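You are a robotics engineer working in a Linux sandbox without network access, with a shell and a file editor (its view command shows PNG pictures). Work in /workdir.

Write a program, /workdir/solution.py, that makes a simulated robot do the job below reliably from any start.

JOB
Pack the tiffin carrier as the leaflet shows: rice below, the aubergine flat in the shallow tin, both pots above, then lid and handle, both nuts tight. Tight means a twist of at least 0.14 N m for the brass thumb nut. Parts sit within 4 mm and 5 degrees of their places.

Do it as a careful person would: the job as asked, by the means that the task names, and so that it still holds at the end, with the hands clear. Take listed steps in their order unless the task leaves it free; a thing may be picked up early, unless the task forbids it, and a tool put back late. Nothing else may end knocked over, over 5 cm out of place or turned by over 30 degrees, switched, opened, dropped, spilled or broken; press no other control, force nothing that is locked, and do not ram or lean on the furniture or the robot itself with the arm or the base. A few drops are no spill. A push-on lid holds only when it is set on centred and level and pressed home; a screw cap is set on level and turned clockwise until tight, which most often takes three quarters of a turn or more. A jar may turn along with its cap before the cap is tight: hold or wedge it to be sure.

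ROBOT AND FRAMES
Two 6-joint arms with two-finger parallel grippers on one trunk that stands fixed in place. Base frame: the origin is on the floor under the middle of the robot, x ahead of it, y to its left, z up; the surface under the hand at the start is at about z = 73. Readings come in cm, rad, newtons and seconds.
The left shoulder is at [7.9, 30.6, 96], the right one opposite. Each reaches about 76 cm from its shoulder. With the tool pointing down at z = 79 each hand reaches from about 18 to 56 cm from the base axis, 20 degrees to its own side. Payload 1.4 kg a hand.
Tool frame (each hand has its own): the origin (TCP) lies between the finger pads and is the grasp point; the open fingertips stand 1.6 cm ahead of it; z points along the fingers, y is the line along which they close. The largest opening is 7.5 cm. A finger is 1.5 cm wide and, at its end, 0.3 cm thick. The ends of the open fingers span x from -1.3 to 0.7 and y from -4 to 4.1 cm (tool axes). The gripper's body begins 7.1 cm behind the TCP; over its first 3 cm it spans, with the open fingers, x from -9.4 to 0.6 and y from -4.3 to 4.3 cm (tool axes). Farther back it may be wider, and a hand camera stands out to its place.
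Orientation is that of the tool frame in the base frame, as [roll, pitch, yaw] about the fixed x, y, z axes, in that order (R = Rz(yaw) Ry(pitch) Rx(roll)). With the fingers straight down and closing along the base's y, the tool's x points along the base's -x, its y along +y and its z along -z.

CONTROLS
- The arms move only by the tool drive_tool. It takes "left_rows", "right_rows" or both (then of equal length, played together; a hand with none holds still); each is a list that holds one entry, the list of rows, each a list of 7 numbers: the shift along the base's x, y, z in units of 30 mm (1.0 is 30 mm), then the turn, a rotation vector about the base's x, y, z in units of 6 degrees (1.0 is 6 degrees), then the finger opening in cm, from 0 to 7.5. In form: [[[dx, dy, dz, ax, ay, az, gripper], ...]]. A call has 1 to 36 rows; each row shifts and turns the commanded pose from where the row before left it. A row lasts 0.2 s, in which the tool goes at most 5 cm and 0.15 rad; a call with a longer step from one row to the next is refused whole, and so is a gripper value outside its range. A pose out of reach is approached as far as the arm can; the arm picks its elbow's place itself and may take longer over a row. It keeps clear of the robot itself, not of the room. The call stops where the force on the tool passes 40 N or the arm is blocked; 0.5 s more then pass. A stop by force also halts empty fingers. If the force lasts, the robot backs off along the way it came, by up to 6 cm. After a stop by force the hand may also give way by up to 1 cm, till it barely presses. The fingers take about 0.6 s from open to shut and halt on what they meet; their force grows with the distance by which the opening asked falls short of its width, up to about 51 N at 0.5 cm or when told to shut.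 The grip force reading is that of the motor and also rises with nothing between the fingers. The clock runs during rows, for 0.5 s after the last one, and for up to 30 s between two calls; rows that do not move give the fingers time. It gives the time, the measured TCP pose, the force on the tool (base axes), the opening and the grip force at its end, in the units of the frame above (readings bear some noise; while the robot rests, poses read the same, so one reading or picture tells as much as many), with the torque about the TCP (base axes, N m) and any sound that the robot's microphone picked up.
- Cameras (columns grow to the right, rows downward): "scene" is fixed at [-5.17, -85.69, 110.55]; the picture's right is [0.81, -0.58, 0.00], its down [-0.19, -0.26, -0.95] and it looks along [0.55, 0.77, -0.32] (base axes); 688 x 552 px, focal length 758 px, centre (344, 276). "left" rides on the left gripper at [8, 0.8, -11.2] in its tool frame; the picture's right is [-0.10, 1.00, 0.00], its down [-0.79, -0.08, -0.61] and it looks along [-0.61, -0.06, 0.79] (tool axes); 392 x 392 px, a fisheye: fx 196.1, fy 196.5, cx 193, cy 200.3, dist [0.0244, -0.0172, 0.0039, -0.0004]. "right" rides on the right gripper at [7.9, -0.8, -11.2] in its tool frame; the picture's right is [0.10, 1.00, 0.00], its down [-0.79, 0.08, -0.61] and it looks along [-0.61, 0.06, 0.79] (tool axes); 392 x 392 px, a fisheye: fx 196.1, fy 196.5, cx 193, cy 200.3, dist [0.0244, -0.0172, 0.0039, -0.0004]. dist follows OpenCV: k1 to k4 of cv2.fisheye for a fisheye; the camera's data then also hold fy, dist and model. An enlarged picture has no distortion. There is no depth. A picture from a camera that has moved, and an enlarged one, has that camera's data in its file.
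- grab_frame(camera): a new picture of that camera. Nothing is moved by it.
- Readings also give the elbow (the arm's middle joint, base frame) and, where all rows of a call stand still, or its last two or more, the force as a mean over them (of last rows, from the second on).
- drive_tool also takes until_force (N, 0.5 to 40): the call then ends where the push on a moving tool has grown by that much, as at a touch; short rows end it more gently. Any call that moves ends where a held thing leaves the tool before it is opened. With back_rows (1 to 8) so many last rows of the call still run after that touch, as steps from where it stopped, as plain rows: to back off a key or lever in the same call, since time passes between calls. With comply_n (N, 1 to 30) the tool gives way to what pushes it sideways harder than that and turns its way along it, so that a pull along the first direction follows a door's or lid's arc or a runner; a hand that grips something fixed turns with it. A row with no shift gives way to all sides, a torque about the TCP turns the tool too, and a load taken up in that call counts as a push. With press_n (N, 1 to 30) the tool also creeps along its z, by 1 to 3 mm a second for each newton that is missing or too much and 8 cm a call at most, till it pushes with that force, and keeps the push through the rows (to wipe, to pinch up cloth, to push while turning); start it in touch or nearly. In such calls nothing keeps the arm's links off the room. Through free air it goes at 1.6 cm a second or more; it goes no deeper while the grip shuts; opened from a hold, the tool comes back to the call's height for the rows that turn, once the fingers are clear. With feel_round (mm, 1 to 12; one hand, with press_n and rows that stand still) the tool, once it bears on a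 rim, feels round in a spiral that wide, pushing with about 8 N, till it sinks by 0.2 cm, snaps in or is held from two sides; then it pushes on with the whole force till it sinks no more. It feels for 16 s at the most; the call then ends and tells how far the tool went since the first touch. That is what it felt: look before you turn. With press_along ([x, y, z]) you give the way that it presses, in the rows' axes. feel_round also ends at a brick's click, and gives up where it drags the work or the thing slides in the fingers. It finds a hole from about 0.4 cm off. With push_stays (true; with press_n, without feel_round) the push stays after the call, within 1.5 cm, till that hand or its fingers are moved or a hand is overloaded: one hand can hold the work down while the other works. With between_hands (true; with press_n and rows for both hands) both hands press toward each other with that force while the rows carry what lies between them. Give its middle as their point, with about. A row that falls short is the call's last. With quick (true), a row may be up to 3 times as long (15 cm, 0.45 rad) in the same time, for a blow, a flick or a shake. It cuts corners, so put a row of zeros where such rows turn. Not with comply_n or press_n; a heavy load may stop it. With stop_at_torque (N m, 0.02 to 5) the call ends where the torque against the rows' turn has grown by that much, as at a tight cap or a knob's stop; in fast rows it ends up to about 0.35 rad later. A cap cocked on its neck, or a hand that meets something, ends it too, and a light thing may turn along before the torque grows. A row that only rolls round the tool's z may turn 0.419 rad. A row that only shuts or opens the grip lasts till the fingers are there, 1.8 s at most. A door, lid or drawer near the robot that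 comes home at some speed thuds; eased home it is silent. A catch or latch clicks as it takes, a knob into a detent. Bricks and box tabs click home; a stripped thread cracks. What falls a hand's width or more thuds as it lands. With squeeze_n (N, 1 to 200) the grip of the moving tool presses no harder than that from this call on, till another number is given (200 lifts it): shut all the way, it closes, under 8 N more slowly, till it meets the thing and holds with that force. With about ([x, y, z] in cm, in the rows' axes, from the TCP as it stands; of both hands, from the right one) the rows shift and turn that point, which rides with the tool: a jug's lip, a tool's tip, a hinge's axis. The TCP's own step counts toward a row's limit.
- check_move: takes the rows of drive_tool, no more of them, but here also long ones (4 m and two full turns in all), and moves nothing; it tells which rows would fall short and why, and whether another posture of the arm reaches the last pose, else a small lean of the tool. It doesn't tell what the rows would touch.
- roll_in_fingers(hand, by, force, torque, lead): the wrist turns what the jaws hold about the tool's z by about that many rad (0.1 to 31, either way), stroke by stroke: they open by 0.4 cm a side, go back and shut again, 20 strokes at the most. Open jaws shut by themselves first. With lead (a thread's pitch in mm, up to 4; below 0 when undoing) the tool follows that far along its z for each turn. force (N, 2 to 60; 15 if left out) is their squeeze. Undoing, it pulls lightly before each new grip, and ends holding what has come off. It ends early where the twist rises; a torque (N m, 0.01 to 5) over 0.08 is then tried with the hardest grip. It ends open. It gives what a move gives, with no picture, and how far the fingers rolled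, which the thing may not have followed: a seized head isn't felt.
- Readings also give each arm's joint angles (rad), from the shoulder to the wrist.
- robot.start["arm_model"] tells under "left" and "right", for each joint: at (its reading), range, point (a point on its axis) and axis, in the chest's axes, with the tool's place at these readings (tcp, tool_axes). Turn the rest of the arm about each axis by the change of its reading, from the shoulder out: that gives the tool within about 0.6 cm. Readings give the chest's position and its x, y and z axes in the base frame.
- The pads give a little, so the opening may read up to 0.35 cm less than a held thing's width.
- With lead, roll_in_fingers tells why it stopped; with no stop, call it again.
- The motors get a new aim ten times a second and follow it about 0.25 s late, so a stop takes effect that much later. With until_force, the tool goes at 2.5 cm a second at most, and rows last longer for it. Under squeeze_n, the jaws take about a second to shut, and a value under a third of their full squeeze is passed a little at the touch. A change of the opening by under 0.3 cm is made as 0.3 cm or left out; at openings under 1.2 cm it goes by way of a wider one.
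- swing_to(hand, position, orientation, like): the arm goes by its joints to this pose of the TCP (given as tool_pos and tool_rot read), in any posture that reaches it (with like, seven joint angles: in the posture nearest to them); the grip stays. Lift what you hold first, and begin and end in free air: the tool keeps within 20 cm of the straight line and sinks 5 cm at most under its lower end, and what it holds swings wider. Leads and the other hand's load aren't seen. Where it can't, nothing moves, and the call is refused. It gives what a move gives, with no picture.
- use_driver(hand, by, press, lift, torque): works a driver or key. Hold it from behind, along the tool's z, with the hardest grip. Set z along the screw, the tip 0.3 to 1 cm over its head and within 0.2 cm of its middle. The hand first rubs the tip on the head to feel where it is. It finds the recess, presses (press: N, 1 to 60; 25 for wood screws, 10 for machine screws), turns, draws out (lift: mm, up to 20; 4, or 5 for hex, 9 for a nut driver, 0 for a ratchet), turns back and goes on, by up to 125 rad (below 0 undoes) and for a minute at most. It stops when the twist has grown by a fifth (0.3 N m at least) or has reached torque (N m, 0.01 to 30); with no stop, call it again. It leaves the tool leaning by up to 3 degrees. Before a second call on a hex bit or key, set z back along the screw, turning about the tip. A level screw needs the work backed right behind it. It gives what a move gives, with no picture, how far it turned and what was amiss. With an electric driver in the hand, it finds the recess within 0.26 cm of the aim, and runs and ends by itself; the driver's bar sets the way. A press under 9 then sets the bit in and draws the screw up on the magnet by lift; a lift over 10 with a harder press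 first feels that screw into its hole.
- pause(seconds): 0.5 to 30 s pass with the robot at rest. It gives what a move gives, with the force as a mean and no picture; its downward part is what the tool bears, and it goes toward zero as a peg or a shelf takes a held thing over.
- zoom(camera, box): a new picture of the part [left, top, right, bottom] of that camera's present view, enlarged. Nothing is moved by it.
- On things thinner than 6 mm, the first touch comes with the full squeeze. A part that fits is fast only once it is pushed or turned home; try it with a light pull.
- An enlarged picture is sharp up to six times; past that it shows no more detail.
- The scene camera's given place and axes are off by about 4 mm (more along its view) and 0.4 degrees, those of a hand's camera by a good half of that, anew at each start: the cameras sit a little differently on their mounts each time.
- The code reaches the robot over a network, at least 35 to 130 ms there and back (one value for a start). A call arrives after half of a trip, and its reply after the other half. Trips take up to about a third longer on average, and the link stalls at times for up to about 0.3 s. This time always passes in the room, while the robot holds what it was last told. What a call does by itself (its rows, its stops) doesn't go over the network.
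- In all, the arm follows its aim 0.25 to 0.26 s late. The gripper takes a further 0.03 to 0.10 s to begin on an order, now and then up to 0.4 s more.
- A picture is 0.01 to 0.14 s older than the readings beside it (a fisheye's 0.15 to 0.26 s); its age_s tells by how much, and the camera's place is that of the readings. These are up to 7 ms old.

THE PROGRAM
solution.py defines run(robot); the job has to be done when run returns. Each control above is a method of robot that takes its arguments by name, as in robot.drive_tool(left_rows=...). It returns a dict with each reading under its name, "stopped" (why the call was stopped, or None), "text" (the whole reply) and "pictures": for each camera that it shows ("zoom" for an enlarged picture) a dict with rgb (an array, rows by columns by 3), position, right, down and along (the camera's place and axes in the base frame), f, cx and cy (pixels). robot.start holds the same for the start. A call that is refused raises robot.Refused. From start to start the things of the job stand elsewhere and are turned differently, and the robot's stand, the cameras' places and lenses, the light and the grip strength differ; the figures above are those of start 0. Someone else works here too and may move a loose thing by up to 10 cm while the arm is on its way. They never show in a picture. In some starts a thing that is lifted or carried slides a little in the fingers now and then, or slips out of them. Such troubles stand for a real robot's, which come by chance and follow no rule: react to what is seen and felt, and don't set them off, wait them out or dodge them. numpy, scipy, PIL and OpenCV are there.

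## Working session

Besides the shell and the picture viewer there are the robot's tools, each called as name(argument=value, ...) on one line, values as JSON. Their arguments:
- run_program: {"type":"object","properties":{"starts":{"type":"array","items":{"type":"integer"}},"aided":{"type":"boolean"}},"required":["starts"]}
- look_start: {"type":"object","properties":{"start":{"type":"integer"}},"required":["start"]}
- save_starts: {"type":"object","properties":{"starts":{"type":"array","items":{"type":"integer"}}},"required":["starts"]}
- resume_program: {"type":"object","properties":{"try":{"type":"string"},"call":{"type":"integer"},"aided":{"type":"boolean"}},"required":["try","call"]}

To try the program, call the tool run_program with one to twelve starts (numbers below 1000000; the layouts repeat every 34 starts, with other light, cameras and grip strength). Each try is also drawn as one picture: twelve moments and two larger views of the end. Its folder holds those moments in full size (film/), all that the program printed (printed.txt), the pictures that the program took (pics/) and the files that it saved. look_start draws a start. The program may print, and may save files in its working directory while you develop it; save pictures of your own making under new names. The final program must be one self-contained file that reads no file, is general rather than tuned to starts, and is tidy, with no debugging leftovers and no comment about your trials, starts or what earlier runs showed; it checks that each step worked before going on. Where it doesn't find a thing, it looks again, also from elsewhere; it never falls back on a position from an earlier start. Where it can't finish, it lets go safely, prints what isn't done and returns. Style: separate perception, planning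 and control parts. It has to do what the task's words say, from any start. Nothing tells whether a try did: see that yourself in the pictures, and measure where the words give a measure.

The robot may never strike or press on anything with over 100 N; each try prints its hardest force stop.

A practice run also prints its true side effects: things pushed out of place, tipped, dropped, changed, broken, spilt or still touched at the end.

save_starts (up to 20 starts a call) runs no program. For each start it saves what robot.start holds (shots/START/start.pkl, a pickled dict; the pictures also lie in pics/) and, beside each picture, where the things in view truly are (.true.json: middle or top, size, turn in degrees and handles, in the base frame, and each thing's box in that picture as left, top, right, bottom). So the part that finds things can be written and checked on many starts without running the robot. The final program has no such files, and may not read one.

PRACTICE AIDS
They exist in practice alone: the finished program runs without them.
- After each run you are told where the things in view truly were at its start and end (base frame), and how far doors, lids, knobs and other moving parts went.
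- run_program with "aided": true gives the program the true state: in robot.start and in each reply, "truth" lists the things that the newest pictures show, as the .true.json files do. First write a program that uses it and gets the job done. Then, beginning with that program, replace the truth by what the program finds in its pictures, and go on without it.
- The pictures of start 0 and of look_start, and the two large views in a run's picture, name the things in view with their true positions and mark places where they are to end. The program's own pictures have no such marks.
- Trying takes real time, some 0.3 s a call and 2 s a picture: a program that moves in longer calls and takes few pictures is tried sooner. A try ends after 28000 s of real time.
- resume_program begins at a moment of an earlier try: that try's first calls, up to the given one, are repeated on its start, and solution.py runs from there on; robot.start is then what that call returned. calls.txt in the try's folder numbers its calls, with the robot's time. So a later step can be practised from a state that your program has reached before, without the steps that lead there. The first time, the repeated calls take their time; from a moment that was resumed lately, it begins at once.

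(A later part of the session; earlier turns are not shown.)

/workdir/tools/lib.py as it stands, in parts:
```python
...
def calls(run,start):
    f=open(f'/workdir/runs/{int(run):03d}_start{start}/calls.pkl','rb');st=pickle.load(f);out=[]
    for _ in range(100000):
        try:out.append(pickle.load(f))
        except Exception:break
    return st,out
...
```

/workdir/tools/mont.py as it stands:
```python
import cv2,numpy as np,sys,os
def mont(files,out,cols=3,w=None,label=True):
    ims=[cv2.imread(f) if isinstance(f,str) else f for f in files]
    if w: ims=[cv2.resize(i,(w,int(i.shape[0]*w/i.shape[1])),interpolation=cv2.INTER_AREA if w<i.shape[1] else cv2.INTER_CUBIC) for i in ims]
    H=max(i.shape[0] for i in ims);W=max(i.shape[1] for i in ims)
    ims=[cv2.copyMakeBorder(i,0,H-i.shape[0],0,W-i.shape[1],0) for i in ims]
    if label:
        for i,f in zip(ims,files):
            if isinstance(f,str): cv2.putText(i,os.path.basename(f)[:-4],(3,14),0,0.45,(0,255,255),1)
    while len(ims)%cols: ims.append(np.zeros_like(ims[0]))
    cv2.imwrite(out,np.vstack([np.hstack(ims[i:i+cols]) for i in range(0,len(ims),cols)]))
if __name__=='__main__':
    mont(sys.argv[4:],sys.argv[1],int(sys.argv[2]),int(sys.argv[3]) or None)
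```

```bash
cd /workdir; cat src/42_grips.py src/44_plan.py
```

```text
# =============================================================================
# Planning: grips, and the room that a hand needs
# =============================================================================

OPEN = 7.5
ROOMY = 2.0  # more clearance than this is of no further use
BRUSH = 20.0  # cost of a move that leaves no clearance
LEANS = (0, 11, -11, 22, -22, 33, -30, 44)
SLOPE_LEANS = (*LEANS, 56, 68, -43, -56)  # for things that may hang over an edge


class Grips:
    """The ways to hold a shape, as tool poses in its frame.

    `poses[turn, kind]` runs over the turns that leave the shape looking the
    same. Each of `spots` is (pose, cost) of the top of what the fingers pinch;
    they go `depth` below it. They open to between `narrow` and `wide`.
    """

    def __init__(self, shape, width, squeeze, depth, spots, offset=0.2, slack=1.4, leans=LEANS):
        self.width, self.squeeze, self.depth = width, squeeze, depth
        self.narrow, self.wide = width + slack, min(width + 2.0, OPEN)
        tip, *corners, _ = FINGER[0]
        kinds, costs = [], []
        for (spot, cost), lean in itertools.product(spots, np.radians(leans)):
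            tool = hand_pose((0, 0, 0), 0, lean) @ pose((offset, 0, depth / 2 - tip))
            lowest = carry(tool, [(x, 0, tip) for x in corners])[:, 2].min()
            kinds.append(spot @ raised(tool, -depth - min(lowest, -0.2)))
            costs.append(cost + 3 * lean ** 2)
        turns = np.linspace(0, 2 * np.pi, shape.symmetry or 24, endpoint=False)
        self.poses = np.array([turned(yaw) for yaw in turns])[:, None] @ np.array(kinds)
        self.costs = np.array(costs)


def on_top(height):
    return [(pose(EZ * height), 0.0)]


def wall_grips(tin, depth):
    wall = pose((0, (TIN_RADIUS + TIN_BORE) / 2, tin.height))
    return Grips(tin, 0.25, 200, depth,
                 [(turned(aside) @ wall @ turned(flip), 1.5 * abs(aside))
                  for aside in np.radians([0, 12, -12, 26, -26, 45, -45, 62, -62]) for flip in (0, np.pi)], 0.4)


GRIPS = {
    FRAME: Grips(FRAME, 0.6, 200, 4.0, [(at_rod(1, ROD_HEIGHT) @ turned(yaw), 5 * np.cos(yaw) ** 2)
                                        for yaw in np.arange(0, 2 * np.pi, 15 * DEG)], 0.6),
    RICE_TIN: wall_grips(RICE_TIN, 1.4),
    SHALLOW_TIN: wall_grips(SHALLOW_TIN, 2.0),
    DEEP_TIN: wall_grips(DEEP_TIN, 2.2),
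    ROUND: Grips(ROUND, 4.75, 3.5, 1.35, on_top(1.7), slack=0.7, leans=(*SLOPE_LEANS, 90)),
    **{pot: Grips(pot, 5.6, 15, 1.9, on_top(3.37), slack=0.7, leans=SLOPE_LEANS) for pot in (DAL_POT, CHUTNEY_POT)},
    LID: Grips(LID, 2.6, 25, 1.3, on_top(2.43)),
    BAR: Grips(BAR, 1.5, 30, 2.0, [(pose(EZ * 4.25, rot(EX * roll)) @ pose(EZ * 0.75), 4 * abs(roll))
                                   for roll in np.radians([0, 15, -15, 30, -30])]),
    NUT: Grips(NUT, 2.5, 20, 1.15, on_top(1.6), 0.1, leans=(*SLOPE_LEANS, 90, -90, 150, -136, 180)),
}


@cache
def hand_balls(opening):
    """Centres in the tool's frame and radii of balls that fill the gripper.

    They grow with the distance from the fingertips, as the doubt about them does.
    """
    sections = np.array(FINGER[::-1]).T
    balls = []
    for z in (1.42, 1.0, 0.55, 0.1, -0.4, -0.9, -1.5, -2.2, -3.0, -3.9, -4.8, -5.8):
        back, front, thick = (np.interp(z, sections[0], values) for values in sections[1:])
        balls += [(x, end * (opening + thick) / 2, z, thick / 2) for end in ENDS
                  for x in np.linspace(back + thick / 2, front - thick / 2, 3 if z > -1 else 5)]
    balls += [(x, y, -7.7, 1.1) for x in np.linspace(-8.3, -0.5, 5) for y in np.linspace(-3.4, 3.4, 4)]
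    balls += [(-4.4, 0, z, 3.2) for z in (-11, -14, -17, -20)]
    balls += [(x, 0, -12.8, 0.7) for x in (0.5, 2.5, 4.5, 6.5)] + [(8.8, 0, -12.5, 2.3)]
    balls = np.array(balls)
    return balls[:, :3], balls[:, 3] + 0.03 * np.linalg.norm(balls[:, [0, 2]] - (0, 1.5), axis=1)


def arm_balls(hand, tools, opening):
    """Centres and radii of balls that fill a hand and its wrist at some tool poses."""
    centres, radii = hand_balls(round(opening, 1))
    _, axes, points = hand.linkage.solve(tools)
    wrist = np.stack([points[..., 4, :] - 4.5 * axes[..., 4, :], points[..., 3, :]], -2)
    centres = centres @ np.swapaxes(tools[..., :3, :3], -1, -2) + tools[..., None, :3, 3]
    return np.concatenate([centres, wrist], -2), np.r_[radii, 4.2, 4.5]


def clearance(centres, radii, shape, place):
    """How far each set of balls stays from a shape at some place."""
    points = carry(inverse(place), centres)
    radii = np.broadcast_to(radii, points.shape[:-1])
    gaps = np.full(radii.shape, ROOMY)
    near = ((np.hypot(points[..., 0], points[..., 1]) < shape.radius + radii + ROOMY)
            & (points[..., 2] < shape.height + radii + ROOMY))
    if near.any():
        gaps[near] = np.minimum(shape.distance(points[near]) - radii[near], ROOMY)
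    return gaps.min(-1)


def tightness(room, least, scale):
    """A cost that grows as some room runs out."""
    return np.where(room > least, scale / np.maximum(room, least), np.inf)


def reach_costs(hand, tools):
    return tightness(hand.room(tools), 0.05, 0.15)


def backed(tools, rise):
    """Tool poses, lifted by one height or many along the way by which a hand comes down.

    That way leans off the robot's stand, and ends square to the line along which the fingers close.
    """
    rise = np.asarray(rise, float)[..., None]
    off_stand, closing = 0.6 * ramp(tools[..., :1, 3], STAND_X + 6, STAND_X + 3) * EX, tools[..., :3, 1]
    level = closing * (1, 1, 0) / (1 - closing[..., 2:] ** 2).clip(0.3)
    aside = -level * ((EZ + off_stand) * closing).sum(-1, keepdims=True)
    shift = EZ * rise + off_stand * rise.clip(max=8) + aside * rise.clip(max=3)
    return tools + (shift @ np.eye(3, 4))[..., None] * (0, 0, 0, 1)


def clearance_costs(hand, tools, rise, opening, obstacles):
    """Brushing against something is dear, but not ruled out."""
    balls = arm_balls(hand, backed(tools[..., None, :, :], np.linspace(0, rise, 1 + int(rise / 4))), opening)
    room = np.array([clearance(*balls, *obstacle).min(-1) for obstacle in obstacles])
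    brushing = np.where(room > -0.35, BRUSH + 40 * (0.06 - room).clip(0), np.inf)
    return (np.minimum(tightness(room, 0.06, 0.35), brushing) - 0.35 / ROOMY).sum(0)


def descent_costs(hand, tools, rise, opening, obstacles):
    """The cost of coming down by `rise` to each of some tool poses."""
    costs = np.maximum(reach_costs(hand, tools), reach_costs(hand, backed(tools, rise)))
    within = np.isfinite(costs)
    costs[within] += clearance_costs(hand, tools[within], rise, opening, obstacles)
    return costs


# =============================================================================
# Planning: who takes a thing how, where it goes, and by which way
# =============================================================================

APPROACH = 4.5  # height from which a hand comes down on a loose thing
OVER_RODS = ROD_HEIGHT + 1.2
DETOUR = 4.0  # cost of setting a thing down on the way
TOPPLED = 65 * DEG
STROKE = 7  # steps of 15 degrees through which a hand turns a nut
ON_BOARD = ((*-BOARD_HALF, BOARD_HEIGHT), BOARD_HALF)  # corners in the board's frame
BESIDE_BOARD = ((-18, -54, 0), (18, -39.5))

Move = namedtuple('Move', 'cost hand grip goal')
NO_MOVE = Move(np.inf, None, None, None)


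def cheapest(moves):
    return min(moves, key=lambda move: move.cost, default=NO_MOVE)


def with_stroke(costs):
    """For each upright grip on a nut, the worst cost on a clockwise stroke from there."""
    worst = np.max([np.roll(costs, step, -2) for step in range(STROKE + 1)], axis=0)
    worst[..., 1:] = np.inf
    return worst


def shunning(hand, body, tools):
    """A cost for each of some grips that is like one that has failed."""
    return sum(3.0 * (abs(tools - failed)[..., :3, :3].max((-2, -1)) < 0.35) * (apart(tools, failed) < 3)
               for by, failed in body.failed_grips if by is hand)


def heading(hand, tool):
    """A hand's yaw, counted without the jump at half a turn."""
    out = hand.linkage.solve(tool)[0][0]
    return out + wrap(np.arctan2(-tool[0, 1], tool[1, 1]) - out)


def leg(hand, start, end):
    """Poses along a straight line."""
    swing = heading(hand, end) - heading(hand, start)
    unswung = pose(end[:3, 3], rot(-EZ * swing) @ end[:3, :3])
    distance, angle = gap(start, unswung)
    path = []
    for share in np.linspace(0, 1, 2 + int(max(distance / 1.5, (abs(swing) + angle) / 0.12))):
        step = between(start, unswung, share)
        path.append(pose(step[:3, 3], rot(EZ * swing * share) @ step[:3, :3]))


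def drawn_in(hand, tool):
    """A pose, brought toward the shoulder if that puts it in easy reach."""
    inward = unit((hand.linkage.base - tool[:3, 3]) * (1, 1, 0))
    options = np.array([pose(inward * way) @ tool for way in (0, 2, 4, -3, 7, -6, 10, 14, 18)])
    return options[np.minimum(hand.room(options), 0.1).argmax()]


def elbow_room(shape, spots, others):
    """Seen from above, how far a shape at each of some spots is from some other placed shapes."""
    def cells(points):
        return np.round((points[..., :2] + (0, 90)) / CELL).astype(np.int32).clip(0, 599)

    free = np.ones((600, 600), np.uint8)
    for other, place in others:
        cv2.fillConvexPoly(free, cv2.convexHull(cells(carry(place, other.skin()))), 0)
    room = CELL * cv2.distanceTransform(free, cv2.DIST_L2, 5).clip(max=99)
    points = np.vstack([np.unique((shape.skin() * (2, 2, 0)).round(), axis=0) / 2, shape.face, shape.middle])
    under = cells(np.swapaxes(spots @ np.c_[points, np.ones(len(points))].T, 1, 2))
    return room[under[..., 1], under[..., 0]].min(1)


class Planner:
    """Weighs reach and clearance on what the estimate holds; it moves nothing."""

    def __init__(self, estimate, carrier):
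        self.estimate, self.carrier = estimate, carrier
        self.rests = {hand: hand_pose((27, 30 * SIDES[hand.side], 100)) for hand in estimate.hands}

    def obstacles(self, hand=None, without=()):
        """What a hand has to keep clear of while the other one rests."""
        found = [(body.shape, body.pose) for body in self.estimate.things
                 if body not in without and body.parent not in self.rests]
        found += [(hand_shape(OPEN), rest) for other, rest in self.rests.items() if hand not in (other, None)]
        if self.estimate.board.known:
            found.append((FURNITURE, self.estimate.board.pose))
        return found + [(STAND, np.eye(4))] + [(SHOULDER, pose(each.linkage.base)) for each in self.rests]

    def pick_costs(self, hand, body, place=None, without=()):
        """The cost of each grip on a thing where it is, or would be."""
        place, grips = body.pose if place is None else place, GRIPS[body.kind]
        tools = place @ grips.poses
        cameras = (backed(tools[..., None, :, :], (2.2, APPROACH)) @ hand.mount)[..., :3, 3]
        blind = sum(STAND.hides(place[:3, 3] - EX * reach, cameras.reshape(-1, 3), 0.5)
                    for reach in np.linspace(0, min(body.shape.radius, 3), 3)).reshape(cameras.shape[:3]).mean(-1)
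        obstacles = self.obstacles(hand, [body, *without]) + [(body.shape, place)]
        return (descent_costs(hand, tools, APPROACH, grips.narrow, obstacles) + grips.costs + blind
                + 4 * tools[..., 2, 1] ** 2 + shunning(hand, body, tools))

    def packing(self, hand, body, goal, place=None):
        """A hand's best way to take a thing straight to its place in the carrier."""
        grips = GRIPS[body.kind]
        costs = descent_costs(hand, self.carrier.pose @ goal @ grips.poses, OVER_RODS - goal[2, 3],
                              grips.narrow, self.obstacles(hand, [body]))
        return self.paired(hand, grips, self.pick_costs(hand, body, place), costs, goal)

    def reseating(self, hand, body, goal):
        """A hand's best way to put right, without turning it, a thing that sits badly in the carrier."""
        grips, yaw = GRIPS[body.kind], yaw_of(levelled(inverse(self.carrier.pose) @ body.pose))
        goal = goal @ turned(np.pi * round(yaw / np.pi) if body.shape.symmetry else yaw)
        costs = grips.costs + shunning(hand, body, body.pose @ grips.poses) + sum(
            descent_costs(hand, place @ grips.poses, OVER_RODS - goal[2, 3], grips.narrow, self.obstacles(hand, [body]))
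            for place in (body.pose, self.carrier.pose @ goal))
        return Move(costs.min(), hand, grips.poses.reshape(-1, 4, 4)[costs.argmin()], goal)

    def stroke(self, hand, nut):
        """A hand's best stroke on a nut; the move's grip is where it begins, its goal the angle."""
        grips = GRIPS[NUT].poses[:, 0]
        costs = descent_costs(hand, nut.pose @ grips, 2.5, GRIPS[NUT].wide, self.obstacles(hand, [nut]))
        worst = np.maximum.accumulate([np.roll(costs, step) for step in range(14)])[1:]
        angles = np.arange(1, 14) * 15 * DEG
        total = worst + 12 / angles[:, None]
        length, first = np.unravel_index(total.argmin(), total.shape)
        return Move(total.min(), hand, grips[first], angles[length])

    def opening(self, hand, body, tool):
        """The opening that leaves the fingers as clear of a thing as of what stands round it."""
        grips, obstacles = GRIPS[body.kind], self.obstacles(hand, [body])

        def gaps(opening):
            centres, radii = arm_balls(hand, backed(tool, (0, 1.5, 3)), opening)
            return np.min([clearance(centres[..., None, :], radii[:, None], *other) for other in obstacles], axis=0)

        shut = gaps(grips.width) - 0.1
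        return next((opening for opening in np.arange(grips.wide, grips.narrow, -0.1)
                     if (gaps(opening) > shut.clip(max=0.4 * (opening - grips.width))).all()), grips.narrow)

    def roomiest(self, shape, goal):
        """The place near the leaflet's where a thing keeps best clear of a tin's wall and of what it holds."""
        if shape not in (ROUND, DAL_POT, CHUTNEY_POT):
            return goal
        shifts = strip(*[np.linspace(-0.6, 0.6, 31)] * 2, 0)
        room = self.carrier.shape.distance(carry(goal, ring(shape.radius, 1.0, 48)) + shifts[:, None]).min(1)
        enough = TIN_BORE - shape.radius - apart(goal, np.eye(4))
        return pose(shifts[(room.clip(max=enough) - 0.05 * np.linalg.norm(shifts, axis=1)).argmax()]) @ goal

    @staticmethod
    def paired(hand, grips, taking, leaving, goal):
        """The grip that suits both ends; the thing may arrive turned by its symmetry."""
        total = taking.min(0) + leaving.min(0)
        kind = total.argmin()
        first, last = (grips.poses[costs[:, kind].argmin(), kind] for costs in (taking, leaving))
        return Move(total[kind], hand, first, goal @ last @ inverse(first))

    def spots(self, shape, step, areas):
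        """Poses in which a shape stands wholly on one of some level areas."""
        found = []
        for (low, high), turn in itertools.product(areas, range(6 if shape.symmetry else 1)):
            half = carry(turned(turn * np.pi / 6), shape.face).max(0) + 1.0
            xs, ys = (np.arange(low[k] + half[k], high[k] - half[k], step) for k in (0, 1))
            found += [upright(x, y, low[2], turn * np.pi / 6) for x in xs for y in ys]
        return self.estimate.board.pose @ np.array(found)

    def setting_down(self, hand, body, spots, taking):
        grips, obstacles = GRIPS[body.kind], self.obstacles(hand, [body])
        return [self.paired(hand, grips, taking,
                            descent_costs(hand, spot @ grips.poses, APPROACH, grips.narrow, obstacles), spot)
                for spot in spots]

    def parking_spots(self, body, kept_free=None):
        """Some free spots on the board, in easy reach first."""
        spots = self.spots(body.shape, 1.5, [ON_BOARD, BESIDE_BOARD])
        low = [(other.shape, other.pose) for other in self.estimate.things if other not in (body, self.estimate.board)]
        tall = [(FRAME, self.carrier.pose if kept_free is None else kept_free)] if body is not self.carrier else []
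        room = np.minimum(elbow_room(body.shape, spots, low), elbow_room(body.shape, spots, tall) - 1.5)
        far = np.sort([apart(spots, pose(hand.linkage.base)) for hand in self.estimate.hands], axis=0)
        costs = (tightness(room, 0.8, 4.0) + (far[0] - 38).clip(0) / 3 + (far[1] - 40).clip(0, 15) / 4
                 + (24 + body.shape.radius - spots[:, 0, 3]).clip(0) / 3)
        chosen = []
        for _ in range(14 if body.shape.symmetry else 7):
            if np.isfinite(costs.min()):
                chosen.append(spots[costs.argmin()])
                costs[(apart(spots, chosen[-1]) < 7) & (abs(spots[:, :3, 0] @ chosen[-1][:3, 0]) > 0.8)] = np.inf
        return chosen

    def parking(self, body, goal, kept_free=None):
        """The best way to set a thing down where it can be packed from; the cost is that of both moves."""
        spots, moves = self.parking_spots(body, kept_free), []
        for hand in self.estimate.hands:
            taking = self.pick_costs(hand, body)
            if np.isfinite(taking.min()):
                moves += self.setting_down(hand, body, spots, taking)
        best = NO_MOVE
        for move in sorted(moves, key=lambda move: move.cost):
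            if move.cost + 1.5 < best.cost:
                onward = min(self.packing(hand, body, goal, move.goal).cost if kept_free is None
                             else self.pick_costs(hand, body, move.goal).min() for hand in self.estimate.hands)
                best = cheapest([best, move._replace(cost=move.cost + onward)])
        return best

    def righting(self, body):
        """The best way to set down a thing that cannot be stood level in one move.

        It is left at a slant from which it rights itself, or else where there is room to tip it further.
        """
        tilt, moves = tilt_of(body.pose), []
        spots = [spot @ turned(yaw) for spot in self.parking_spots(body)[:4] for yaw in np.arange(12) * np.pi / 6]
        slants = (max(tilt - 73 * DEG, 0), tilt) if tilt > TOPPLED else (12 * DEG, 24 * DEG)
        for hand, (extra, slant) in itertools.product(self.estimate.hands, zip((0, 4 * DETOUR), slants)):
            tipped, taking = pose(rotation=rot(EY * slant)), self.pick_costs(hand, body)
            tipped = raised(tipped, -carry(tipped, body.shape.skin())[:, 2].min())
            if spots and taking.min() + extra < cheapest(moves).cost:
                moves += self.setting_down(hand, body, spots @ tipped, taking + extra)
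        return cheapest(moves)

    def refuge(self, hand, body):
        """Where a hand can set down what it holds, as it holds it."""
        turns = np.array([turned(yaw) for yaw in np.arange(12) * np.pi / 6])
        spots = (np.array(self.parking_spots(body))[:, None] @ turns).reshape(-1, 4, 4)
        costs = descent_costs(hand, spots @ inverse(body.local), APPROACH, GRIPS[body.kind].narrow, self.obstacles(hand))
        return spots[costs.argmin()]

    def site_costs(self, sites, body, goal, stack):
        """For each site of the frame: the cost of packing a part, and how much the frame is in its way."""
        grips, frame, rise = GRIPS[body.kind], self.carrier.pose, OVER_RODS - goal[2, 3]
        packing, taken = np.full(len(sites), 50.0), []
        for hand in self.estimate.hands:
            taking = self.pick_costs(hand, body, without=[self.carrier])
            leaving = clearance_costs(hand, frame @ goal @ grips.poses, 0, grips.narrow, [(stack, frame)])
            usable = leaving + grips.costs < 4
            leaving = np.where(usable, leaving, np.inf) + np.zeros((len(sites), 1, 1))
            leaving[:, usable] += [reach_costs(hand, raised(site @ goal, rise) @ grips.poses[usable]) for site in sites]
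            leaving = (with_stroke(leaving) if body.shape is NUT else leaving).min(1)
            packing = np.minimum(packing, (leaving + np.minimum(taking.min(0), grips.costs + DETOUR + 1)).min(1))
            taken += [(cost, hand, grip) for cost, grip in zip(taking.ravel(), grips.poses.reshape(-1, 4, 4))]
        taken.sort(key=lambda option: option[0])
        hindrance = np.full(len(sites), np.inf if np.isfinite(taken[0][0]) else 0.0)
        for cost, hand, grip in taken[:12]:
            centres, radii = arm_balls(hand, body.pose @ grip, grips.narrow)
            centres = (centres - sites[:, None, :3, 3]) @ sites[:, :3, :3]
            if np.isfinite(cost):
                hindrance = np.minimum(hindrance, cost - taken[0][0] - 0.5
                                       + tightness(clearance(centres, radii + 0.7, PACKED, np.eye(4)), 0.1, 1.0))
        return packing, hindrance + tightness(elbow_room(FRAME, sites, [(body.shape, body.pose)]), 1.4, 2.0)

    def site(self, parts):
        """Where and which way round the frame is best packed, and what is in the way there."""
        spots = self.spots(FRAME, 2.5, [ON_BOARD])
        spots = spots[(spots[:, 0, 3] > 30) & (spots[:, 0, 3] < 45) & (abs(spots[:, 1, 3]) < 15)]
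        sites = np.array([spot @ turned(yaw) for spot in (self.carrier.pose, *spots) for yaw in (0, np.pi)])
        stack, in_way = self.carrier.shape, {}
        costs = (np.arange(len(sites)) > 1) * (DETOUR if stack is FRAME else 6 * DETOUR)
        for body, goal in parts:
            packing, hindrance = self.site_costs(sites, body, goal, stack)
            costs += packing + hindrance.clip(max=DETOUR + 1)
            in_way[body] = hindrance > DETOUR + 1
            stack = stack.joined(body.shape, goal)
        choice = costs.argmin()
        return sites[choice], [body for body in in_way if in_way[body][choice] and choice > 1]

    def route(self, hand, end):
        """The shortest clear way to a pose: up, across and down."""
        start, load, obstacles = hand.pose, self.estimate.load(hand), self.obstacles(hand)
        skin = carry(load.local, load.shape.skin()) if load else np.zeros((0, 3))

        def gaps(path):
            centres, radii = arm_balls(hand, path, hand.opening)
            centres = np.hstack([centres, skin @ np.swapaxes(path[:, :3, :3], 1, 2) + path[:, None, :3, 3]])
            return np.array([clearance(centres, np.pad(radii, (0, len(skin))), *other) for other in obstacles])

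        at_ends = gaps(np.array([start, end])).T[..., None].clip(max=0.5) - 0.2
        least_room = min(0.03, hand.room(start) - 0.02, hand.room(end) - 0.02)

        def risk(path):
            # Near its ends, a way need not be much clearer than they are.
            wanted = np.minimum(*(clear + 0.3 * apart(path, place) + 2 * abs(path - place)[:, :3, :3].max((1, 2))
                                  for clear, place in zip(at_ends, (start, end)))).clip(max=1.6)
            return 60 * (wanted - gaps(path)).max().clip(0) + 2000 * (least_room - hand.room(path)).max().clip(0)

        def length(path):
            return np.linalg.norm(np.diff(path[:, :3, 3], axis=0), axis=1).sum()

        def climbs(place):
            legs = [leg(hand, place, drawn_in(hand, backed(place, rise)) if rise else place)
                    for rise in (0, 2.5, 5, 8, 12, 16, 21) if place[2, 3] + rise < 104 or not rise]
            return [(length(path) + risk(path), path) for path in legs]

        options = []
        for (up_cost, up), (down_cost, down) in itertools.product(climbs(start), climbs(end)):
            across = leg(hand, up[-1], down[-1])
            side = unit(np.cross(EZ, (down[-1] - up[-1])[:3, 3]))
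            inward = unit((hand.linkage.base - across[len(across) // 2, :3, 3]) * (1, 1, 0))
            for bend in (0 * side, 7 * side, -7 * side, 6 * inward, 13 * inward, -6 * inward):
                bent = across.copy()
                bent[:, :3, 3] += np.outer(np.sin(np.linspace(0, np.pi, len(bent))), bend)
                options.append((up_cost + down_cost + length(bent), up, bent, down[::-1]))
        best_cost, best = np.inf, None
        for cost, up, across, down in sorted(options, key=lambda option: option[0]):
            if cost < best_cost and (total := cost + risk(across)) < best_cost:
                best_cost, best = total, np.vstack([up, across, down])
        return best if best_cost < length(best) + 80 else None

    def lookouts(self, hand, target):
        """Poses high over the table from which a hand's camera sees a point, the best first."""
        tools = np.array([hand_pose((x, y * SIDES[hand.side], 99.5), yaw * DEG, lean * DEG)
                          for x in range(22, 53, 6) for y in range(4, 50, 6)
                          for yaw in range(-90, 91, 30) for lean in (-15, 0, 15, 32)])
        cameras = tools @ hand.mount
        seen = (np.linalg.inv(tools) @ np.r_[target, 1])[:, :3]
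        sight = seen - hand.mount[:3, 3]
        costs = (tightness(hand.room(tools), 0.12, 0.1) + ((np.linalg.norm(sight, axis=1) - 34) / 8) ** 2
                 + 8 * (1 - unit(sight) @ unit(EZ - 0.25 * EX))
                 + 5 * hand_shape(OPEN).hides(hand.mount[:3, 3], seen, 1.5)
                 + 5 * STAND.hides(target, cameras[:, :3, 3], 1.5))
        order = np.argsort(costs)[:150]
        tools, costs = tools[order], costs[order]
        costs += 10 * clearance_costs(hand, tools, 0, OPEN, self.obstacles(hand))
        found = []
        for _ in range(3):
            if np.isfinite(costs.min()):
                found.append(tools[costs.argmin()])
                costs[apart(tools @ hand.mount, found[-1] @ hand.mount) < 14] = np.inf
        return found

    def watch(self, site):
        """Lets each resting hand look at the tops of the rods from the side."""
        for hand in self.rests:
            spots = np.array([(x, y * SIDES[hand.side], 99.5) for x in range(26, 56, 3) for y in range(16, 46, 3)])
            tools = np.array([hand_pose(spot, np.arctan2(*(site[:3, 3] - spot)[1::-1]), lean * DEG)
                              for spot in spots for lean in (35, 45, 55)])
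            sight = unit((np.linalg.inv(tools) @ site @ (0, 0, ROD_HEIGHT + 2, 1))[:, :3] - hand.mount[:3, 3])
            costs = (tightness(hand.room(tools), 0.12, 0.1) + ((apart(tools, site) - 30) / 3) ** 2
                     + 10 * (-0.4 - sight[:, 0]).clip(0))
            self.rests[hand] = tools[costs.argmin()]
```

```bash
cd /workdir; cat tools/lg; cat tools/lib.py; cat src/90_dev.py; cat tools/tr.py
```

```text
#!/bin/bash
# lg RUN START [from-call to-call] [P=1 keeps picture lines]
f=/workdir/runs/$(printf %03d $((10#$1)))_start$2/log.txt
awk -v a=${3:-0} -v b=${4:-99999} '/^\[c/{split($1,x,"c");c=x[2]+0} c>=a&&c<=b' $f | { if [ -z "$P" ]; then grep -v '^ *p[0-9]'; else cat; fi; } | sed -E 's/ t[0-9]+ w[0-9]+ u[0-9]+\]/]/; s/ sd\[[^]]*\]//; s/  */ /g; s/\[ /[/g; s/ \]/]/g; s/([ [-])0\./\1./g; s/aubergine //' | cut -c1-${W:-200} | awk '{printf (/^\[/?"\n":";") "%s",$0}'; echo
import sys,os,glob,pickle,json,time
os.environ['OMP_NUM_THREADS']='1';os.environ['OPENBLAS_NUM_THREADS']='1'
sys.path.insert(0,'/workdir/tools')
from mont import mont
P={}
for _f in sorted(glob.glob('/workdir/src/[0-8]*.py')): exec(compile(open(_f).read(),_f,'exec'))
np.set_printoptions(suppress=True,linewidth=200,precision=2)
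SH={'frame':FRAME,'rice':RICE_TIN,'shallow':SHALLOW_TIN,'deep':DEEP_TIN,'round':ROUND,'dal':DAL_POT,'chutney':CHUTNEY_POT,'lid':LID,'bar':BAR,'nut':NUT,'platter':PLATTER,'board':BOARD}
def shape_of(name):
    for k,v in SH.items():
        if k in name.split(): return v
def true_pose(t):
    s=shape_of(t['name']);c=t['centre']
    return upright(c[0],c[1],(c[2]-s.height/2) if t['tilt'] else t['foot_top_z'][0],(t['yaw']+(90 if s in(BOARD,PLATTER) else 0))*DEG)
def draw(fit,k=1,im=None):
    v=fit.view
    if im is None:im=cv2.resize((255*(v.rgb[...,::-1]/255)**.7).astype('u1'),None,fx=k,fy=k,interpolation=cv2.INTER_CUBIC)
    tr=fit.trace()
    if tr:
        d,w=tr.offsets(2.5)
        for u,a,b in zip(tr.pixels,d,w):
            cv2.circle(im,tuple((((u+.5)*k-.5)*16).round().astype(int).tolist()),14,(255,255,0) if b>0 and abs(a)<1.5 else (255,0,255),-1,cv2.LINE_AA,4)
    return im
def read_pose(r,s): return pose(r[s+'_tool_pos'],Rotation.from_euler('xyz',r[s+'_tool_rot']).as_matrix())
def load(f):
    p=json.load(open(f.replace('.png','.json')));p['rgb']=cv2.imread(f)[...,::-1].copy();return p
def ortho(v,cam,o,ex,ey,w,h,s):
    u=np.arange(w[0],w[1],1/s);vv=np.arange(h[1],h[0],-1/s);U,V=np.meshgrid(u,vv)
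    X=np.array(o)+U[...,None]*ex+V[...,None]*ey;q=v.project(carry(inverse(cam),X))[0].astype('f')
    return cv2.remap(v.rgb[...,::-1].copy(),q[...,0],q[...,1],cv2.INTER_CUBIC)
def grid(im,w,h,s,g=.5):
    im=(255*(im/255)**g).astype('u1');o=im.copy()
    for u in range(int(np.ceil(w[0])),int(w[1])+1):x=int(round((u-w[0])*s));cv2.line(o,(x,0),(x,9999),(255,255,0));cv2.putText(im,str(u),(x+2,12),0,.4,(0,0,255))
    for u in range(int(np.ceil(h[0])),int(h[1])+1):y=int(round((h[1]-u)*s));cv2.line(o,(0,y),(9999,y),(255,255,0));cv2.putText(im,str(u),(2,y-2),0,.4,(0,0,255))
    return cv2.addWeighted(im,.7,o,.3,0)
def calls(run,start):
    f=open(f'/workdir/runs/{int(run):03d}_start{start}/calls.pkl','rb');st=pickle.load(f);out=[]
    for _ in range(100000):
        try:out.append(pickle.load(f))
        except Exception:break
    return st,out
def picture(c):
    p=dict(list(c[2]['pictures'].values())[0]);p['rgb']=cv2.imdecode(p['rgb'],1);return p
def commands(st,cs,side):
    "(call, commanded pose, reading, rows, reply)"
    T=read_pose(st,side);out=[]
    for i,(n,k,r) in enumerate(cs):
        if side+'_rows' in k:
            rows=np.array(k[side+'_rows'][0]);T=T.copy()
            for x in rows:T[:3,3]+=x[:3]*3;T[:3,:3]=rot(x[3:6]*6*DEG)@T[:3,:3]
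            if r['stopped']:T=read_pose(r,side)
            out.append((i+1,T,read_pose(r,side),rows,r))
    return out
class _U(pickle.Unpickler):
    def persistent_load(s, k): return None if k == 'robot' else globals()[k[1:]] if k[0] == 'G' else SH[k]
def state(run,start,call): return _U(open(f'/workdir/runs/{int(run):03d}_start{start}/state_{call}.pkl','rb')).load()
def states(run,start): return sorted(int(f.split('_')[-1][:-4]) for f in glob.glob(f'/workdir/runs/{int(run):03d}_start{start}/state_*.pkl'))
def pics(cs): return {k+1:c for k,c in enumerate([(*c,i+1) for i,c in enumerate(cs) if c[2].get('pictures')])}
def arm_of(pk,side): return next(a for a in pk.arms.values() if a.side==side)


# ---- development only ----
import os, sys, time, pickle, threading, traceback, re
np.set_printoptions(suppress=True, linewidth=220, precision=2)
class D: t0 = time.time(); log = None; n = 0; pic = 0; t = 0; truth = []; im = None; view = None; pk = None
_SH = {'frame':FRAME,'rice':RICE_TIN,'shallow':SHALLOW_TIN,'deep':DEEP_TIN,'round':ROUND,'dal':DAL_POT,'chutney':CHUTNEY_POT,'lid':LID,'bar':BAR,'nut':NUT,'platter':PLATTER,'board':BOARD}
def _nm(s): return next((k for k in _SH if _SH[k] is s), 'frame' if s.paint == 'any' else 'hand')
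def L(*a): print(f'[c{D.n} p{D.pic} t{D.t:.0f} w{time.time()-D.t0:.0f} u{time.process_time():.0f}]', *a, file=D.log, flush=True)
def l(*a): print('   ', *a, file=D.log, flush=True)
class Proxy:
    def __init__(s, r): s.r = r; s.start = r.start; s.Refused = r.Refused; s.f = open('calls.pkl', 'wb'); pickle.dump(r.start, s.f)
    def __getattr__(s, n):
        def call(**k):
            x = getattr(s.r, n)(**k); D.n += 1; D.t = x.get('t', D.t); D.last = x; y = dict(x)
            if x.get('pictures'):
                _flush(); D.pic += 1; D.truth = x.get('truth') or []
                y['pictures'] = {c: dict(p, rgb=cv2.imencode('.png', np.asarray(p['rgb']))[1]) for c, p in x['pictures'].items()}
            pickle.dump((n, k, y), s.f); s.f.flush()
            if x.get('stopped'): L('STOPPED', n, x['stopped'])
            if 'out of reach' in x.get('text', ''): L('SHORT', x['text'][x['text'].index('(row'):][:90].split('\n')[0])
            if re.search('sound|thud|heard|click', x.get('text', '')): L('SOUND', [q for q in x['text'].split('\n') if re.search('sound|thud|heard|click', q)])
            return x
        return call
def _flush():
    if D.im is not None: cv2.imwrite(f'dbg/{D.pic:03d}.jpg', D.im); l(f'p{D.pic}', D.line); D.im = None
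def _draw(f, tag=''):
    if D.im is None: D.im = cv2.resize((255*(f.view.rgb[..., ::-1]/255)**.75).astype('u1'), None, fx=1.5, fy=1.5, interpolation=cv2.INTER_CUBIC); D.line = ''
    tr = f.trace()
    if tr:
        d, w = tr.offsets(2.5)
        for u, a, b in zip(tr.pixels, d, w):
            cv2.circle(D.im, tuple((((u+.5)*1.5-.5)*16).round().astype(int).tolist()), 13, ((255,255,0) if f.good else (0,255,255)) if b > 0 and abs(a) < 1.5 else (255,0,255), -1, cv2.LINE_AA, 4)
        D.line += f"{tag}{_nm(f.shape)[:4]}{'' if f.good else '!'} {f.quality*100:.0f}" + (f"s{f.surprise:.0f}" if f.surprise > 9 else '') + (f"v{f.share*100:.0f}p{f.painted*100:.0f}" if not f.good or tag else '') + ' '
def _safe(f, *a, **k):
    try: f(*a, **k)
    except Exception as e: l('HOOK', repr(e)[:80])
def _wrap(c, n, pre=None, post=None):
    if not hasattr(c, n): return
    o = getattr(c, n)
    def g(*a, **k):
        if pre: _safe(pre, *a, **k)
        r = o(*a, **k)
        if post: _safe(post, r, *a, **k)
        return r
    setattr(c, n, g)
def _true(b):
    T = D.truth['things'] if isinstance(D.truth, dict) else D.truth
    return min([t for t in T if _nm(b.shape) in t['name'].split()], key=lambda t: np.linalg.norm(t['centre']-b.centre), default=None)
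def _abs(b):
    t = _true(b)
    return f"{_nm(b.shape)} {b.centre.round(1)} t{tilt_of(b.pose)/DEG:.0f}" + (f" err{(b.centre-t['centre']).round(1)} T{t.get('tilt')}" if t else '')
def _rel(s, b):
    if b is s.carrier or apart(b.pose, s.carrier.pose) > 12: return _abs(b)
    e = inverse(s.carrier.pose) @ b.pose; t, f = _true(b), _true(s.carrier)
    out = f"{_nm(b.shape)} rel {e[:3,3]} ax{(e[:2,2]/DEG).round(1)} y{(yaw_of(e)/DEG+90)%180-90:.1f} sd{np.sqrt(np.diag(s.estimate.spread(b,s.carrier)))[:3]}"
    if t and f: out += f" TRUE {(np.subtract(t['centre'], f['centre'])+EZ*8.6) @ s.carrier.pose[:3,:3]-e[:3,2]*b.shape.height/2} t{t['tilt']} y{(t['yaw']-f['yaw']+90)%180-90} F{f['centre']} {f['yaw']} {f['tilt']}"
    return out
_wrap(Eye, 'track', post=lambda f, *a: _draw(f, '~' if f.spread[0,0] > .12 and f.spread[2,2] > .12 and len(a) > 3 else ''))
_wrap(Eye, 'recognise', post=lambda r, *a: r and _draw(max(r, key=lambda x: x[0])[1], '?'))
def _d0(e, *a): D.miss = e.estimate.missing
def _d1(r, e, *a): L('discover', e.hand.side, '; '.join(_abs(b) for b in D.miss if b.known), '| missing', [_nm(b.shape) for b in e.estimate.missing])
_wrap(Eye, 'discover', _d0, _d1)
def _s0(*a, **k): D.ms = []
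_wrap(Arm, 'settle', _s0, lambda r, a, t, tol, *x, **k: l(f's({tol})', ' '.join(m for m, _ in itertools.groupby(D.ms))))
_wrap(Arm, 'miss', post=lambda r, *a: getattr(D, 'ms', []).append(f'{np.linalg.norm(r[0]*(1,1,.5)):.2f}/{np.linalg.norm(r[1])/DEG:.1f}'))
_wrap(Arm, 'grip', post=lambda r, a, o, *x: o < 1 and l('grip', a.side, o, '->', a.hand.opening, D.last.get(a.side+'_grip_force')))
def _hp(a, t): return f"{a.side} {t[:3,3].round(1)} hd{heading(a.hand,t)/DEG:.0f} ln{np.arcsin(-t[2,0])/DEG:.0f} room{a.hand.room(t):.2f}"
_wrap(Handler, 'travel', post=lambda r, s, a, t: l('went', _hp(a, t), 'off', np.round(gap(a.hand.pose, t), 2)))
_wrap(Handler, 'pick', lambda s, b, m, *x: L('PICK', b.name, _hp(s.arms[m.hand], b.pose @ m.grip), f'cost{m.cost:.1f}'))
_wrap(Handler, 'confirm', post=lambda r, s, a, b: L('confirm', _abs(b)))
_wrap(Handler, 'observe', post=lambda r, s, a, b, *x, **k: L('obs' if r else 'UNSEEN', _rel(s, b)))
_wrap(Handler, 'set_down', lambda s, a, b, p: L('SET DOWN', b.name, p[:3, 3]))
_wrap(Handler, 'release', lambda s, a, b, *x: L('release', _rel(s, b).split('TRUE')[0]))
_wrap(Packer, 'insert', lambda s, a, b, g: L('INSERT', b.name, _hp(a, s.aim(b, g, 0)[0])), lambda r, s, a, b, g: L('DONE', b.name))
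_wrap(Planner, 'site', post=lambda r, *a: L('SITE', None if r[0] is None else (r[0][:2, 3], round(yaw_of(r[0])/DEG)), [b.name for b in r[1]]))
_wrap(Packer, '__init__', post=lambda r, s, *a: setattr(D, 'pk', s))
Failure.__init__ = lambda s, m: (Exception.__init__(s, m), L('SETBACK', m))[0]
class _P(pickle.Pickler):
    def persistent_id(s, o):
        if isinstance(o, Proxy): return 'robot'
        if isinstance(o, type) and globals().get(o.__name__) is o: return 'G' + o.__name__
        if isinstance(o, Shape): return next((k for k in _SH if _SH[k] is o), None)
class _U(pickle.Unpickler):
    def persistent_load(s, k): return D.robot if k == 'robot' else globals()[k[1:]] if k[0] == 'G' else _SH[k]
def _save(s, *a):
    for x in s.arms.values(): x.eye.view.layers.clear()
    with open(f'state_{D.n}.pkl', 'wb') as f: _P(f).dump(s)
    L('STEP', a[0].__name__, [_nm(x) for x in a if isinstance(x, Shape)])
_wrap(Packer, 'persist', _save)
_wrap(Packer, 'recover', lambda s: _save(s, s.recover))
_run = run
def run(robot):
    w = threading.Timer(WATCHDOG, lambda: (L('WATCHDOG'), os._exit(3))); w.daemon = True; w.start()
    os.makedirs('dbg', exist_ok=True); D.log = open('log.txt', 'w'); D.robot = Proxy(robot)
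    m = re.search(r'start(\d+)', os.getcwd()); D.start = int(m.group(1)) if m else -1
    try: (PROBES.get(D.start) or PROBES.get('all') or _run)(D.robot)
    except Exception: L(traceback.format_exc()); print('CRASH', traceback.format_exc()[-100:])
    _flush(); L('END'); w.cancel()
PROBES = {}
def _unmerge(pk):
    for b in pk.estimate.bodies:
        if not hasattr(b, 'touched'): b.touched = False; b.failed_grips = []
        if not hasattr(b, 'kind'): b.kind = FRAME if b is pk.carrier else b.shape
    if not hasattr(pk.carrier.shape, 'floor'): pk.carrier.shape.floor = pk.carrier.shape.face[0, 2] - 2.7
    if not hasattr(pk, 'packed'): pk.packed = [0] * (12 - len(pk.loose)); pk.site = pk.carrier.pose; pk.carrier_seen = True; pk.facing = np.eye(4)
    return pk
def _sw(r, a, st, **k):
    an = -st[:, 5].sum()
    D.truth = D.last.get('truth') or D.truth; n = D.pk.packed[-1]; t, f = _true(n), _true(D.pk.carrier)
    l(f'sw{an:.2f} T{a.torque:.2f}', t and f"y{t['yaw']:.0f} z{t['centre'][2]}", f and f"F{f['yaw']:.0f}")
_wrap(Arm, 'swivel', post=_sw)
_wrap(Arm, 'press', post=lambda r, a, **k: l('PRESS', k, [q[-30:] for q in D.last['text'].split('\n') if 'first touch' in q]))
_wrap(Planner, 'opening', post=lambda r, *a: l(f'open{r:.1f}'))
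# tr.py RUN START NAME [from to]: true poses of a thing when they change
from lib import *
run,s,name=sys.argv[1:4];a,b=map(int,sys.argv[4:6]) if len(sys.argv)>4 else (0,99999)
st,cs=calls(run,s);last={}
for i,(n,k,r) in enumerate(cs):
    T=r.get('truth') or [];T=T['things'] if isinstance(T,dict) else T
    now=[(t['centre'],t['yaw'],t['tilt']) for t in T if name in t['name']]
    new=[x for x in now if str(x) not in last]
    for x in new:last[str(x)]=1
    if new and a<=i+1<=b:print(i+1,*new,end='; ')
print()
```

```bash
cd /workdir; P=1 W=160 tools/lg 17 76 735 790
```

```text
[c737 p339] obs nut rel [-7.45 .03 17.24] ax[4.1 2.] y-15.2 TRUE [-7.54 .01 17.21] t3 y-56.0 F[37.0, 6.0, 82.8] -90.0 0
[c738 p339] STOPPED drive_tool stopped in row 12 (right hand): it sank and bears again, or is held from two sides; the commanded pose is now the measured one; PRESS {'feel_round': 5} ['st touch: [.45, -.21, -.88]']; p339 fram! 41v19p100 bar 57s10 nut 58 ; p340 boar 85 bar 44 fram 70s21 nut 79 ; p341 fram 53 bar 86 nut 54 
[c741 p342] obs nut rel [-7.6 -.3 16.52] ax[1.9 1.3] y-14.6 TRUE [-7.51 -.4 16.5] t13 y-47.0 F[37.0, 6.0, 82.8] -90.0 0
[c741 p342] release nut rel [-7.6 -.3 16.52] ax[1.9 1.3] y-14.6 ; open4.5; p342 fram 47 bar 57s20 nut 47 ; p343 boar 91 bar 46 fram 70 nut 81 ; p344 fram! 38v10p100 bar 70s10 nut 91 
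[c746 p345] obs nut rel [-7.46 -.31 16.17] ax[3.1 2.6] y-14.5 TRUE [-7.42 -.32 16.31] t0 y-47.0 F[37.0, 6.0, 82.8] -90.0 0
[c746 p345] DONE nut
[c746 p345] STEP screw_down []; went right [36.1 -2.4 95.] hd134 ln-0 room0.27 off [.39 .02]; p345 fram 47 bar 58s18 nut 62 ; p346 boar 73 bar 65 fram 61 plat 73 nut 62 ; p347 fram 55s17 bar! 37v22p100 nut 70 
[c750 p348] obs nut rel [-7.34 -.19 16.26] ax[. -.1] y0.0 TRUE [-7.38 -.29 16.31] t0 y-47.0 F[37.0, 6.0, 82.8] -90.0 0; s(0.3) .74/1.1 .22/0.9; s(0.15) 1.02/0.9 .15/0.6; grip right .0 -> 2.52 16.2; sw3.39 T0.06 y30 z91.2 F-90; sw-3.39 T-.03 y30 z91.2 F-90; p348 fram 48 bar 61s12 nut 57 ; s(0.15) .47/1.4 .19/0.6 .10/0.5; grip right .0 -> 2.44 16.0; sw3.39 T0.08 y-164 z91.2 F-90; sw-3.39 T-.07 y175 z91.2 F-104; p349 boar 72 bar 55 fram 43s28 plat 68 nut! 34v100p94 ; s(0.15) 1.97/4.3 1.80/4.2 1.49/3.8 .63/1.6 2.42/5.8; grip right .0 -> .0 20.1
[c769 p350] SETBACK the fingers missed the nut
[c769 p350] STEP g []; went right [36.2 -1.9 94.9] hd133 ln-0 room0.26 off [2.31 .1]; p350 boar 83 bar! 22v37p100 fram! 26v61p100 plat 70 nut! 31v87p0 ; p351 boar 65 fram! 15v60p100 bar! 18s13v57p25 plat 73 nut! 16v67p0 ; p352 fram! 14v20p100 bar! 20v32p100 nut! 15v77p0 
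[c776 p353] UNSEEN nut rel [-7.35 -.19 16.16] ax[. -.1] y0.0 TRUE [-5.93 4.19 16.24] t0 y5.0 F[37.8, 1.8, 82.8] -128.0 0
[c776 p353] SETBACK the nut is not to be seen
[c776 p353] STEP g []; p353 fram! 27v19p100 bar! 20v96p56 nut! 62v71p0 ; p355 ?fram! 15v91p100 ; p356 ?fram! 17v100p100 ; p357 ?fram! 25v90p100 ; p358 ?fram! 23v92p100 ; p359 ?fram! 20v98p100 ; p360 ?fram! 30v100p100 
[c784 p361] discover left | missing ['frame']; p361 ?fram! 23s18v97p100 ; p363 ?fram! 34v90p100 ; p364 ?fram! 21v78p100 ; p365 ?fram! 20s22v96p100 
[c789 p366] discover right | missing ['frame']; went right [26. -22. 99.5] hd70 ln55 room0.54 off [1.72 .08]; p366 ?fram! 11v100p100 ; went left [28. 10. 99.5] hd-30 ln32 room0.74 off [.26 .01]; p367 boar 75 bar! 15s12v94p83 plat 57 ; p368 boar 76 bar! 20s18v98p62 ; p369 ?fram! 39v85p100 ; p370 ?fram! 29s15v74p100 ; p371 ?fram! 22v100p100 ; p372 ?fram! 20v93p100 ; p373 ?fram! 24s9v100p100 ; p374 ?fram! 22v100p100 ; p375 ?fram! 19v97p100 
```

```bash
cd /workdir; cat > tools/_a.py <<'E'
from lib import *
run,s,a,b=map(int,sys.argv[1:5])
st,cs=calls(run,s)
for i in range(a-1,b):
    n,k,r=cs[i]
    side='left' if 'left_rows' in k or k.get('camera')=='left' else 'right'
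    T=r.get('truth') or [];T=T['things'] if isinstance(T,dict) else T
    f=[t for t in T if 'frame' in t['name']];nu=[t for t in T if 'nut' in t['name'] and t['centre'][2]>85];ba=[t for t in T if 'bar' in t['name']]
    rows=np.array(k[side+'_rows'][0]) if side+'_rows' in k else None
    print(i+1,n[:5],side[0], '' if rows is None else f"n{len(rows)} d{rows[:,:3].sum(0)*3} r{rows[:,3:6].sum(0)*6} g{rows[-1,6]:.1f}", r.get(side+'_tool_pos'), r.get(side+'_tool_rot'),'F',r.get(side+'_contact_force'),'w',r.get(side+'_grip_width'), [(t['centre'][:2],t['yaw']) for t in f+nu])
E
python3 tools/_a.py 17 76 750 769
```

```text
750 zoom l  None None F None w None [([37.0, 6.0], -90.0), ([37.0, -1.4], -137.0)]
751 drive r n5 d[ 0.31  0.56 -0.79] r[0.02 0.   0.  ] g4.5 [36.47, 0.25, 95.3] [-3.047, 0.005, -0.81] F [-2.2, -3.5, -1.0] w 4.48 [([37.0, 6.0], -90.0), ([37.0, -1.4], -137.0)]
752 drive r n3 d[-0.06  0.18 -2.01] r[0.02 0.01 0.  ] g4.5 [36.51, 0.53, 93.32] [-3.044, 0.005, -0.806] F [-0.1, 0.5, 1.4] w 4.48 [([37.0, 6.0], -90.0), ([37.0, -1.4], -137.0)]
753 drive r n2 d[0. 0. 0.] r[0. 0. 0.] g0.0 [36.39, 0.54, 93.1] [-3.047, 0.003, -0.806] F [-0.8, -2.7, 1.0] w 2.52 [([37.0, 6.0], -90.0), ([37.0, -1.4], -137.0)]
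754 drive r n17 d[ 0.28 -0.39 -0.  ] r[  14.89   11.85 -194.02] g0.0 [36.73, 0.19, 92.94] [3.04, 0.005, 2.096] F [2.9, 1.9, 0.6] w 2.52 [([37.0, 6.0], -90.0), ([37.0, -1.4], 30.0)]
755 drive r n2 d[0. 0. 0.] r[0. 0. 0.] g4.5 [36.71, 0.16, 92.91] [3.042, 0.005, 2.087] F [3.7, 3.3, 0.1] w 4.51 [([37.0, 6.0], -90.0), ([37.0, -1.4], 30.0)]
756 drive r n17 d[-0.28  0.39  0.  ] r[-14.89 -11.85 194.02] g4.5 [36.52, 0.44, 92.98] [-3.051, 0.002, -0.819] F [2.6, 1.7, 0.6] w 4.51 [([37.0, 6.0], -90.0), ([37.0, -1.4], 30.0)]
757 grab_ r  None None F None w None [([37.0, 6.0], -90.0), ([37.0, -1.4], 30.0)]
758 drive r n3 d[-0.16  0.41  0.29] r[ 0.42 -0.34  0.52] g4.5 [36.46, 0.73, 93.23] [-3.044, 0.0, -0.808] F [2.0, 1.1, 0.4] w 4.51 [([37.0, 6.0], -90.0), ([37.0, -1.4], 30.0)]
759 drive r n3 d[-0.14  0.13  0.05] r[ 0.05 -0.04  0.25] g4.5 [36.25, 0.78, 93.31] [-3.044, 0.0, -0.805] F [4.4, 2.3, 2.0] w 4.51 [([37.0, 6.0], -90.0), ([37.0, -1.4], 30.0)]
760 drive r n2 d[0. 0. 0.] r[0. 0. 0.] g0.0 [36.04, 0.93, 93.22] [-3.049, 0.005, -0.796] F [-4.2, -5.3, 0.4] w 2.44 [([37.0, 6.0], -90.0), ([37.0, -1.4], 30.0)]
761 drive r n17 d[ 0.76 -0.39 -0.01] r[  15.07   11.63 -194.03] g0.0 [36.96, -0.07, 93.12] [3.065, 0.046, 2.105] F [3.4, -0.2, 2.5] w 2.44 [([37.0, 6.0], -90.0), ([37.0, -1.4], -164.0)]
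762 drive r n2 d[0. 0. 0.] r[0. 0. 0.] g4.5 [36.9, 0.66, 93.21] [3.053, 0.017, 2.094] F [3.5, 2.3, 1.0] w 4.44 [([37.0, 6.0], -90.0), ([37.0, -1.4], -164.0)]
763 drive r n17 d[-0.76  0.39  0.01] r[-15.07 -11.63 194.03] g4.5 [37.03, 2.4, 93.54] [-2.973, 0.019, -0.796] F [4.0, 4.8, 1.7] w 4.44 [([37.6, 4.5], -104.0), ([35.8, -2.7], 175.0)]
764 grab_ r  None None F None w None [([37.6, 4.5], -104.0), ([35.8, -2.7], 175.0)]
765 drive r n3 d[-0.82 -1.72 -0.48] r[-3.64  2.39 -0.45] g4.5 [36.95, 2.26, 93.46] [-2.98, 0.019, -0.775] F [4.1, 9.1, 5.1] w 4.4 [([37.6, 4.5], -104.0), ([35.8, -2.7], 175.0)]
766 drive r n3 d[-0.73 -1.58 -0.4 ] r[-3.36  1.96 -1.65] g4.5 [36.91, 1.94, 93.34] [-2.986, 0.023, -0.78] F [2.7, 10.8, 9.8] w 4.37 [([37.6, 4.4], -104.0), ([35.8, -2.9], 174.0)]
767 drive r n3 d[-0.68 -1.26 -0.27] r[-3.27  1.54 -1.37] g4.5 [36.83, 0.52, 93.11] [-3.025, -0.019, -0.808] F [4.3, 9.0, 12.5] w 4.37 [([37.3, 3.7], -104.0), ([35.3, -4.1], 151.0)]
768 drive r n3 d[-0.59  0.17 -0.03] r[0.06 1.61 0.17] g4.5 [34.83, -1.16, 92.5] [3.14, -0.011, -0.822] F [-0.6, 2.0, 4.2] w 4.4 [([35.6, 3.3], -104.0), ([32.0, -4.6], 79.0)]
769 drive r n2 d[0. 0. 0.] r[0. 0. 0.] g0.0 [34.68, -2.03, 92.42] [3.108, -0.035, -0.831] F [1.5, 1.2, 1.6] w 0.0 [([37.8, 1.9], -127.0), ([33.3, -4.0], 58.0)]
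```

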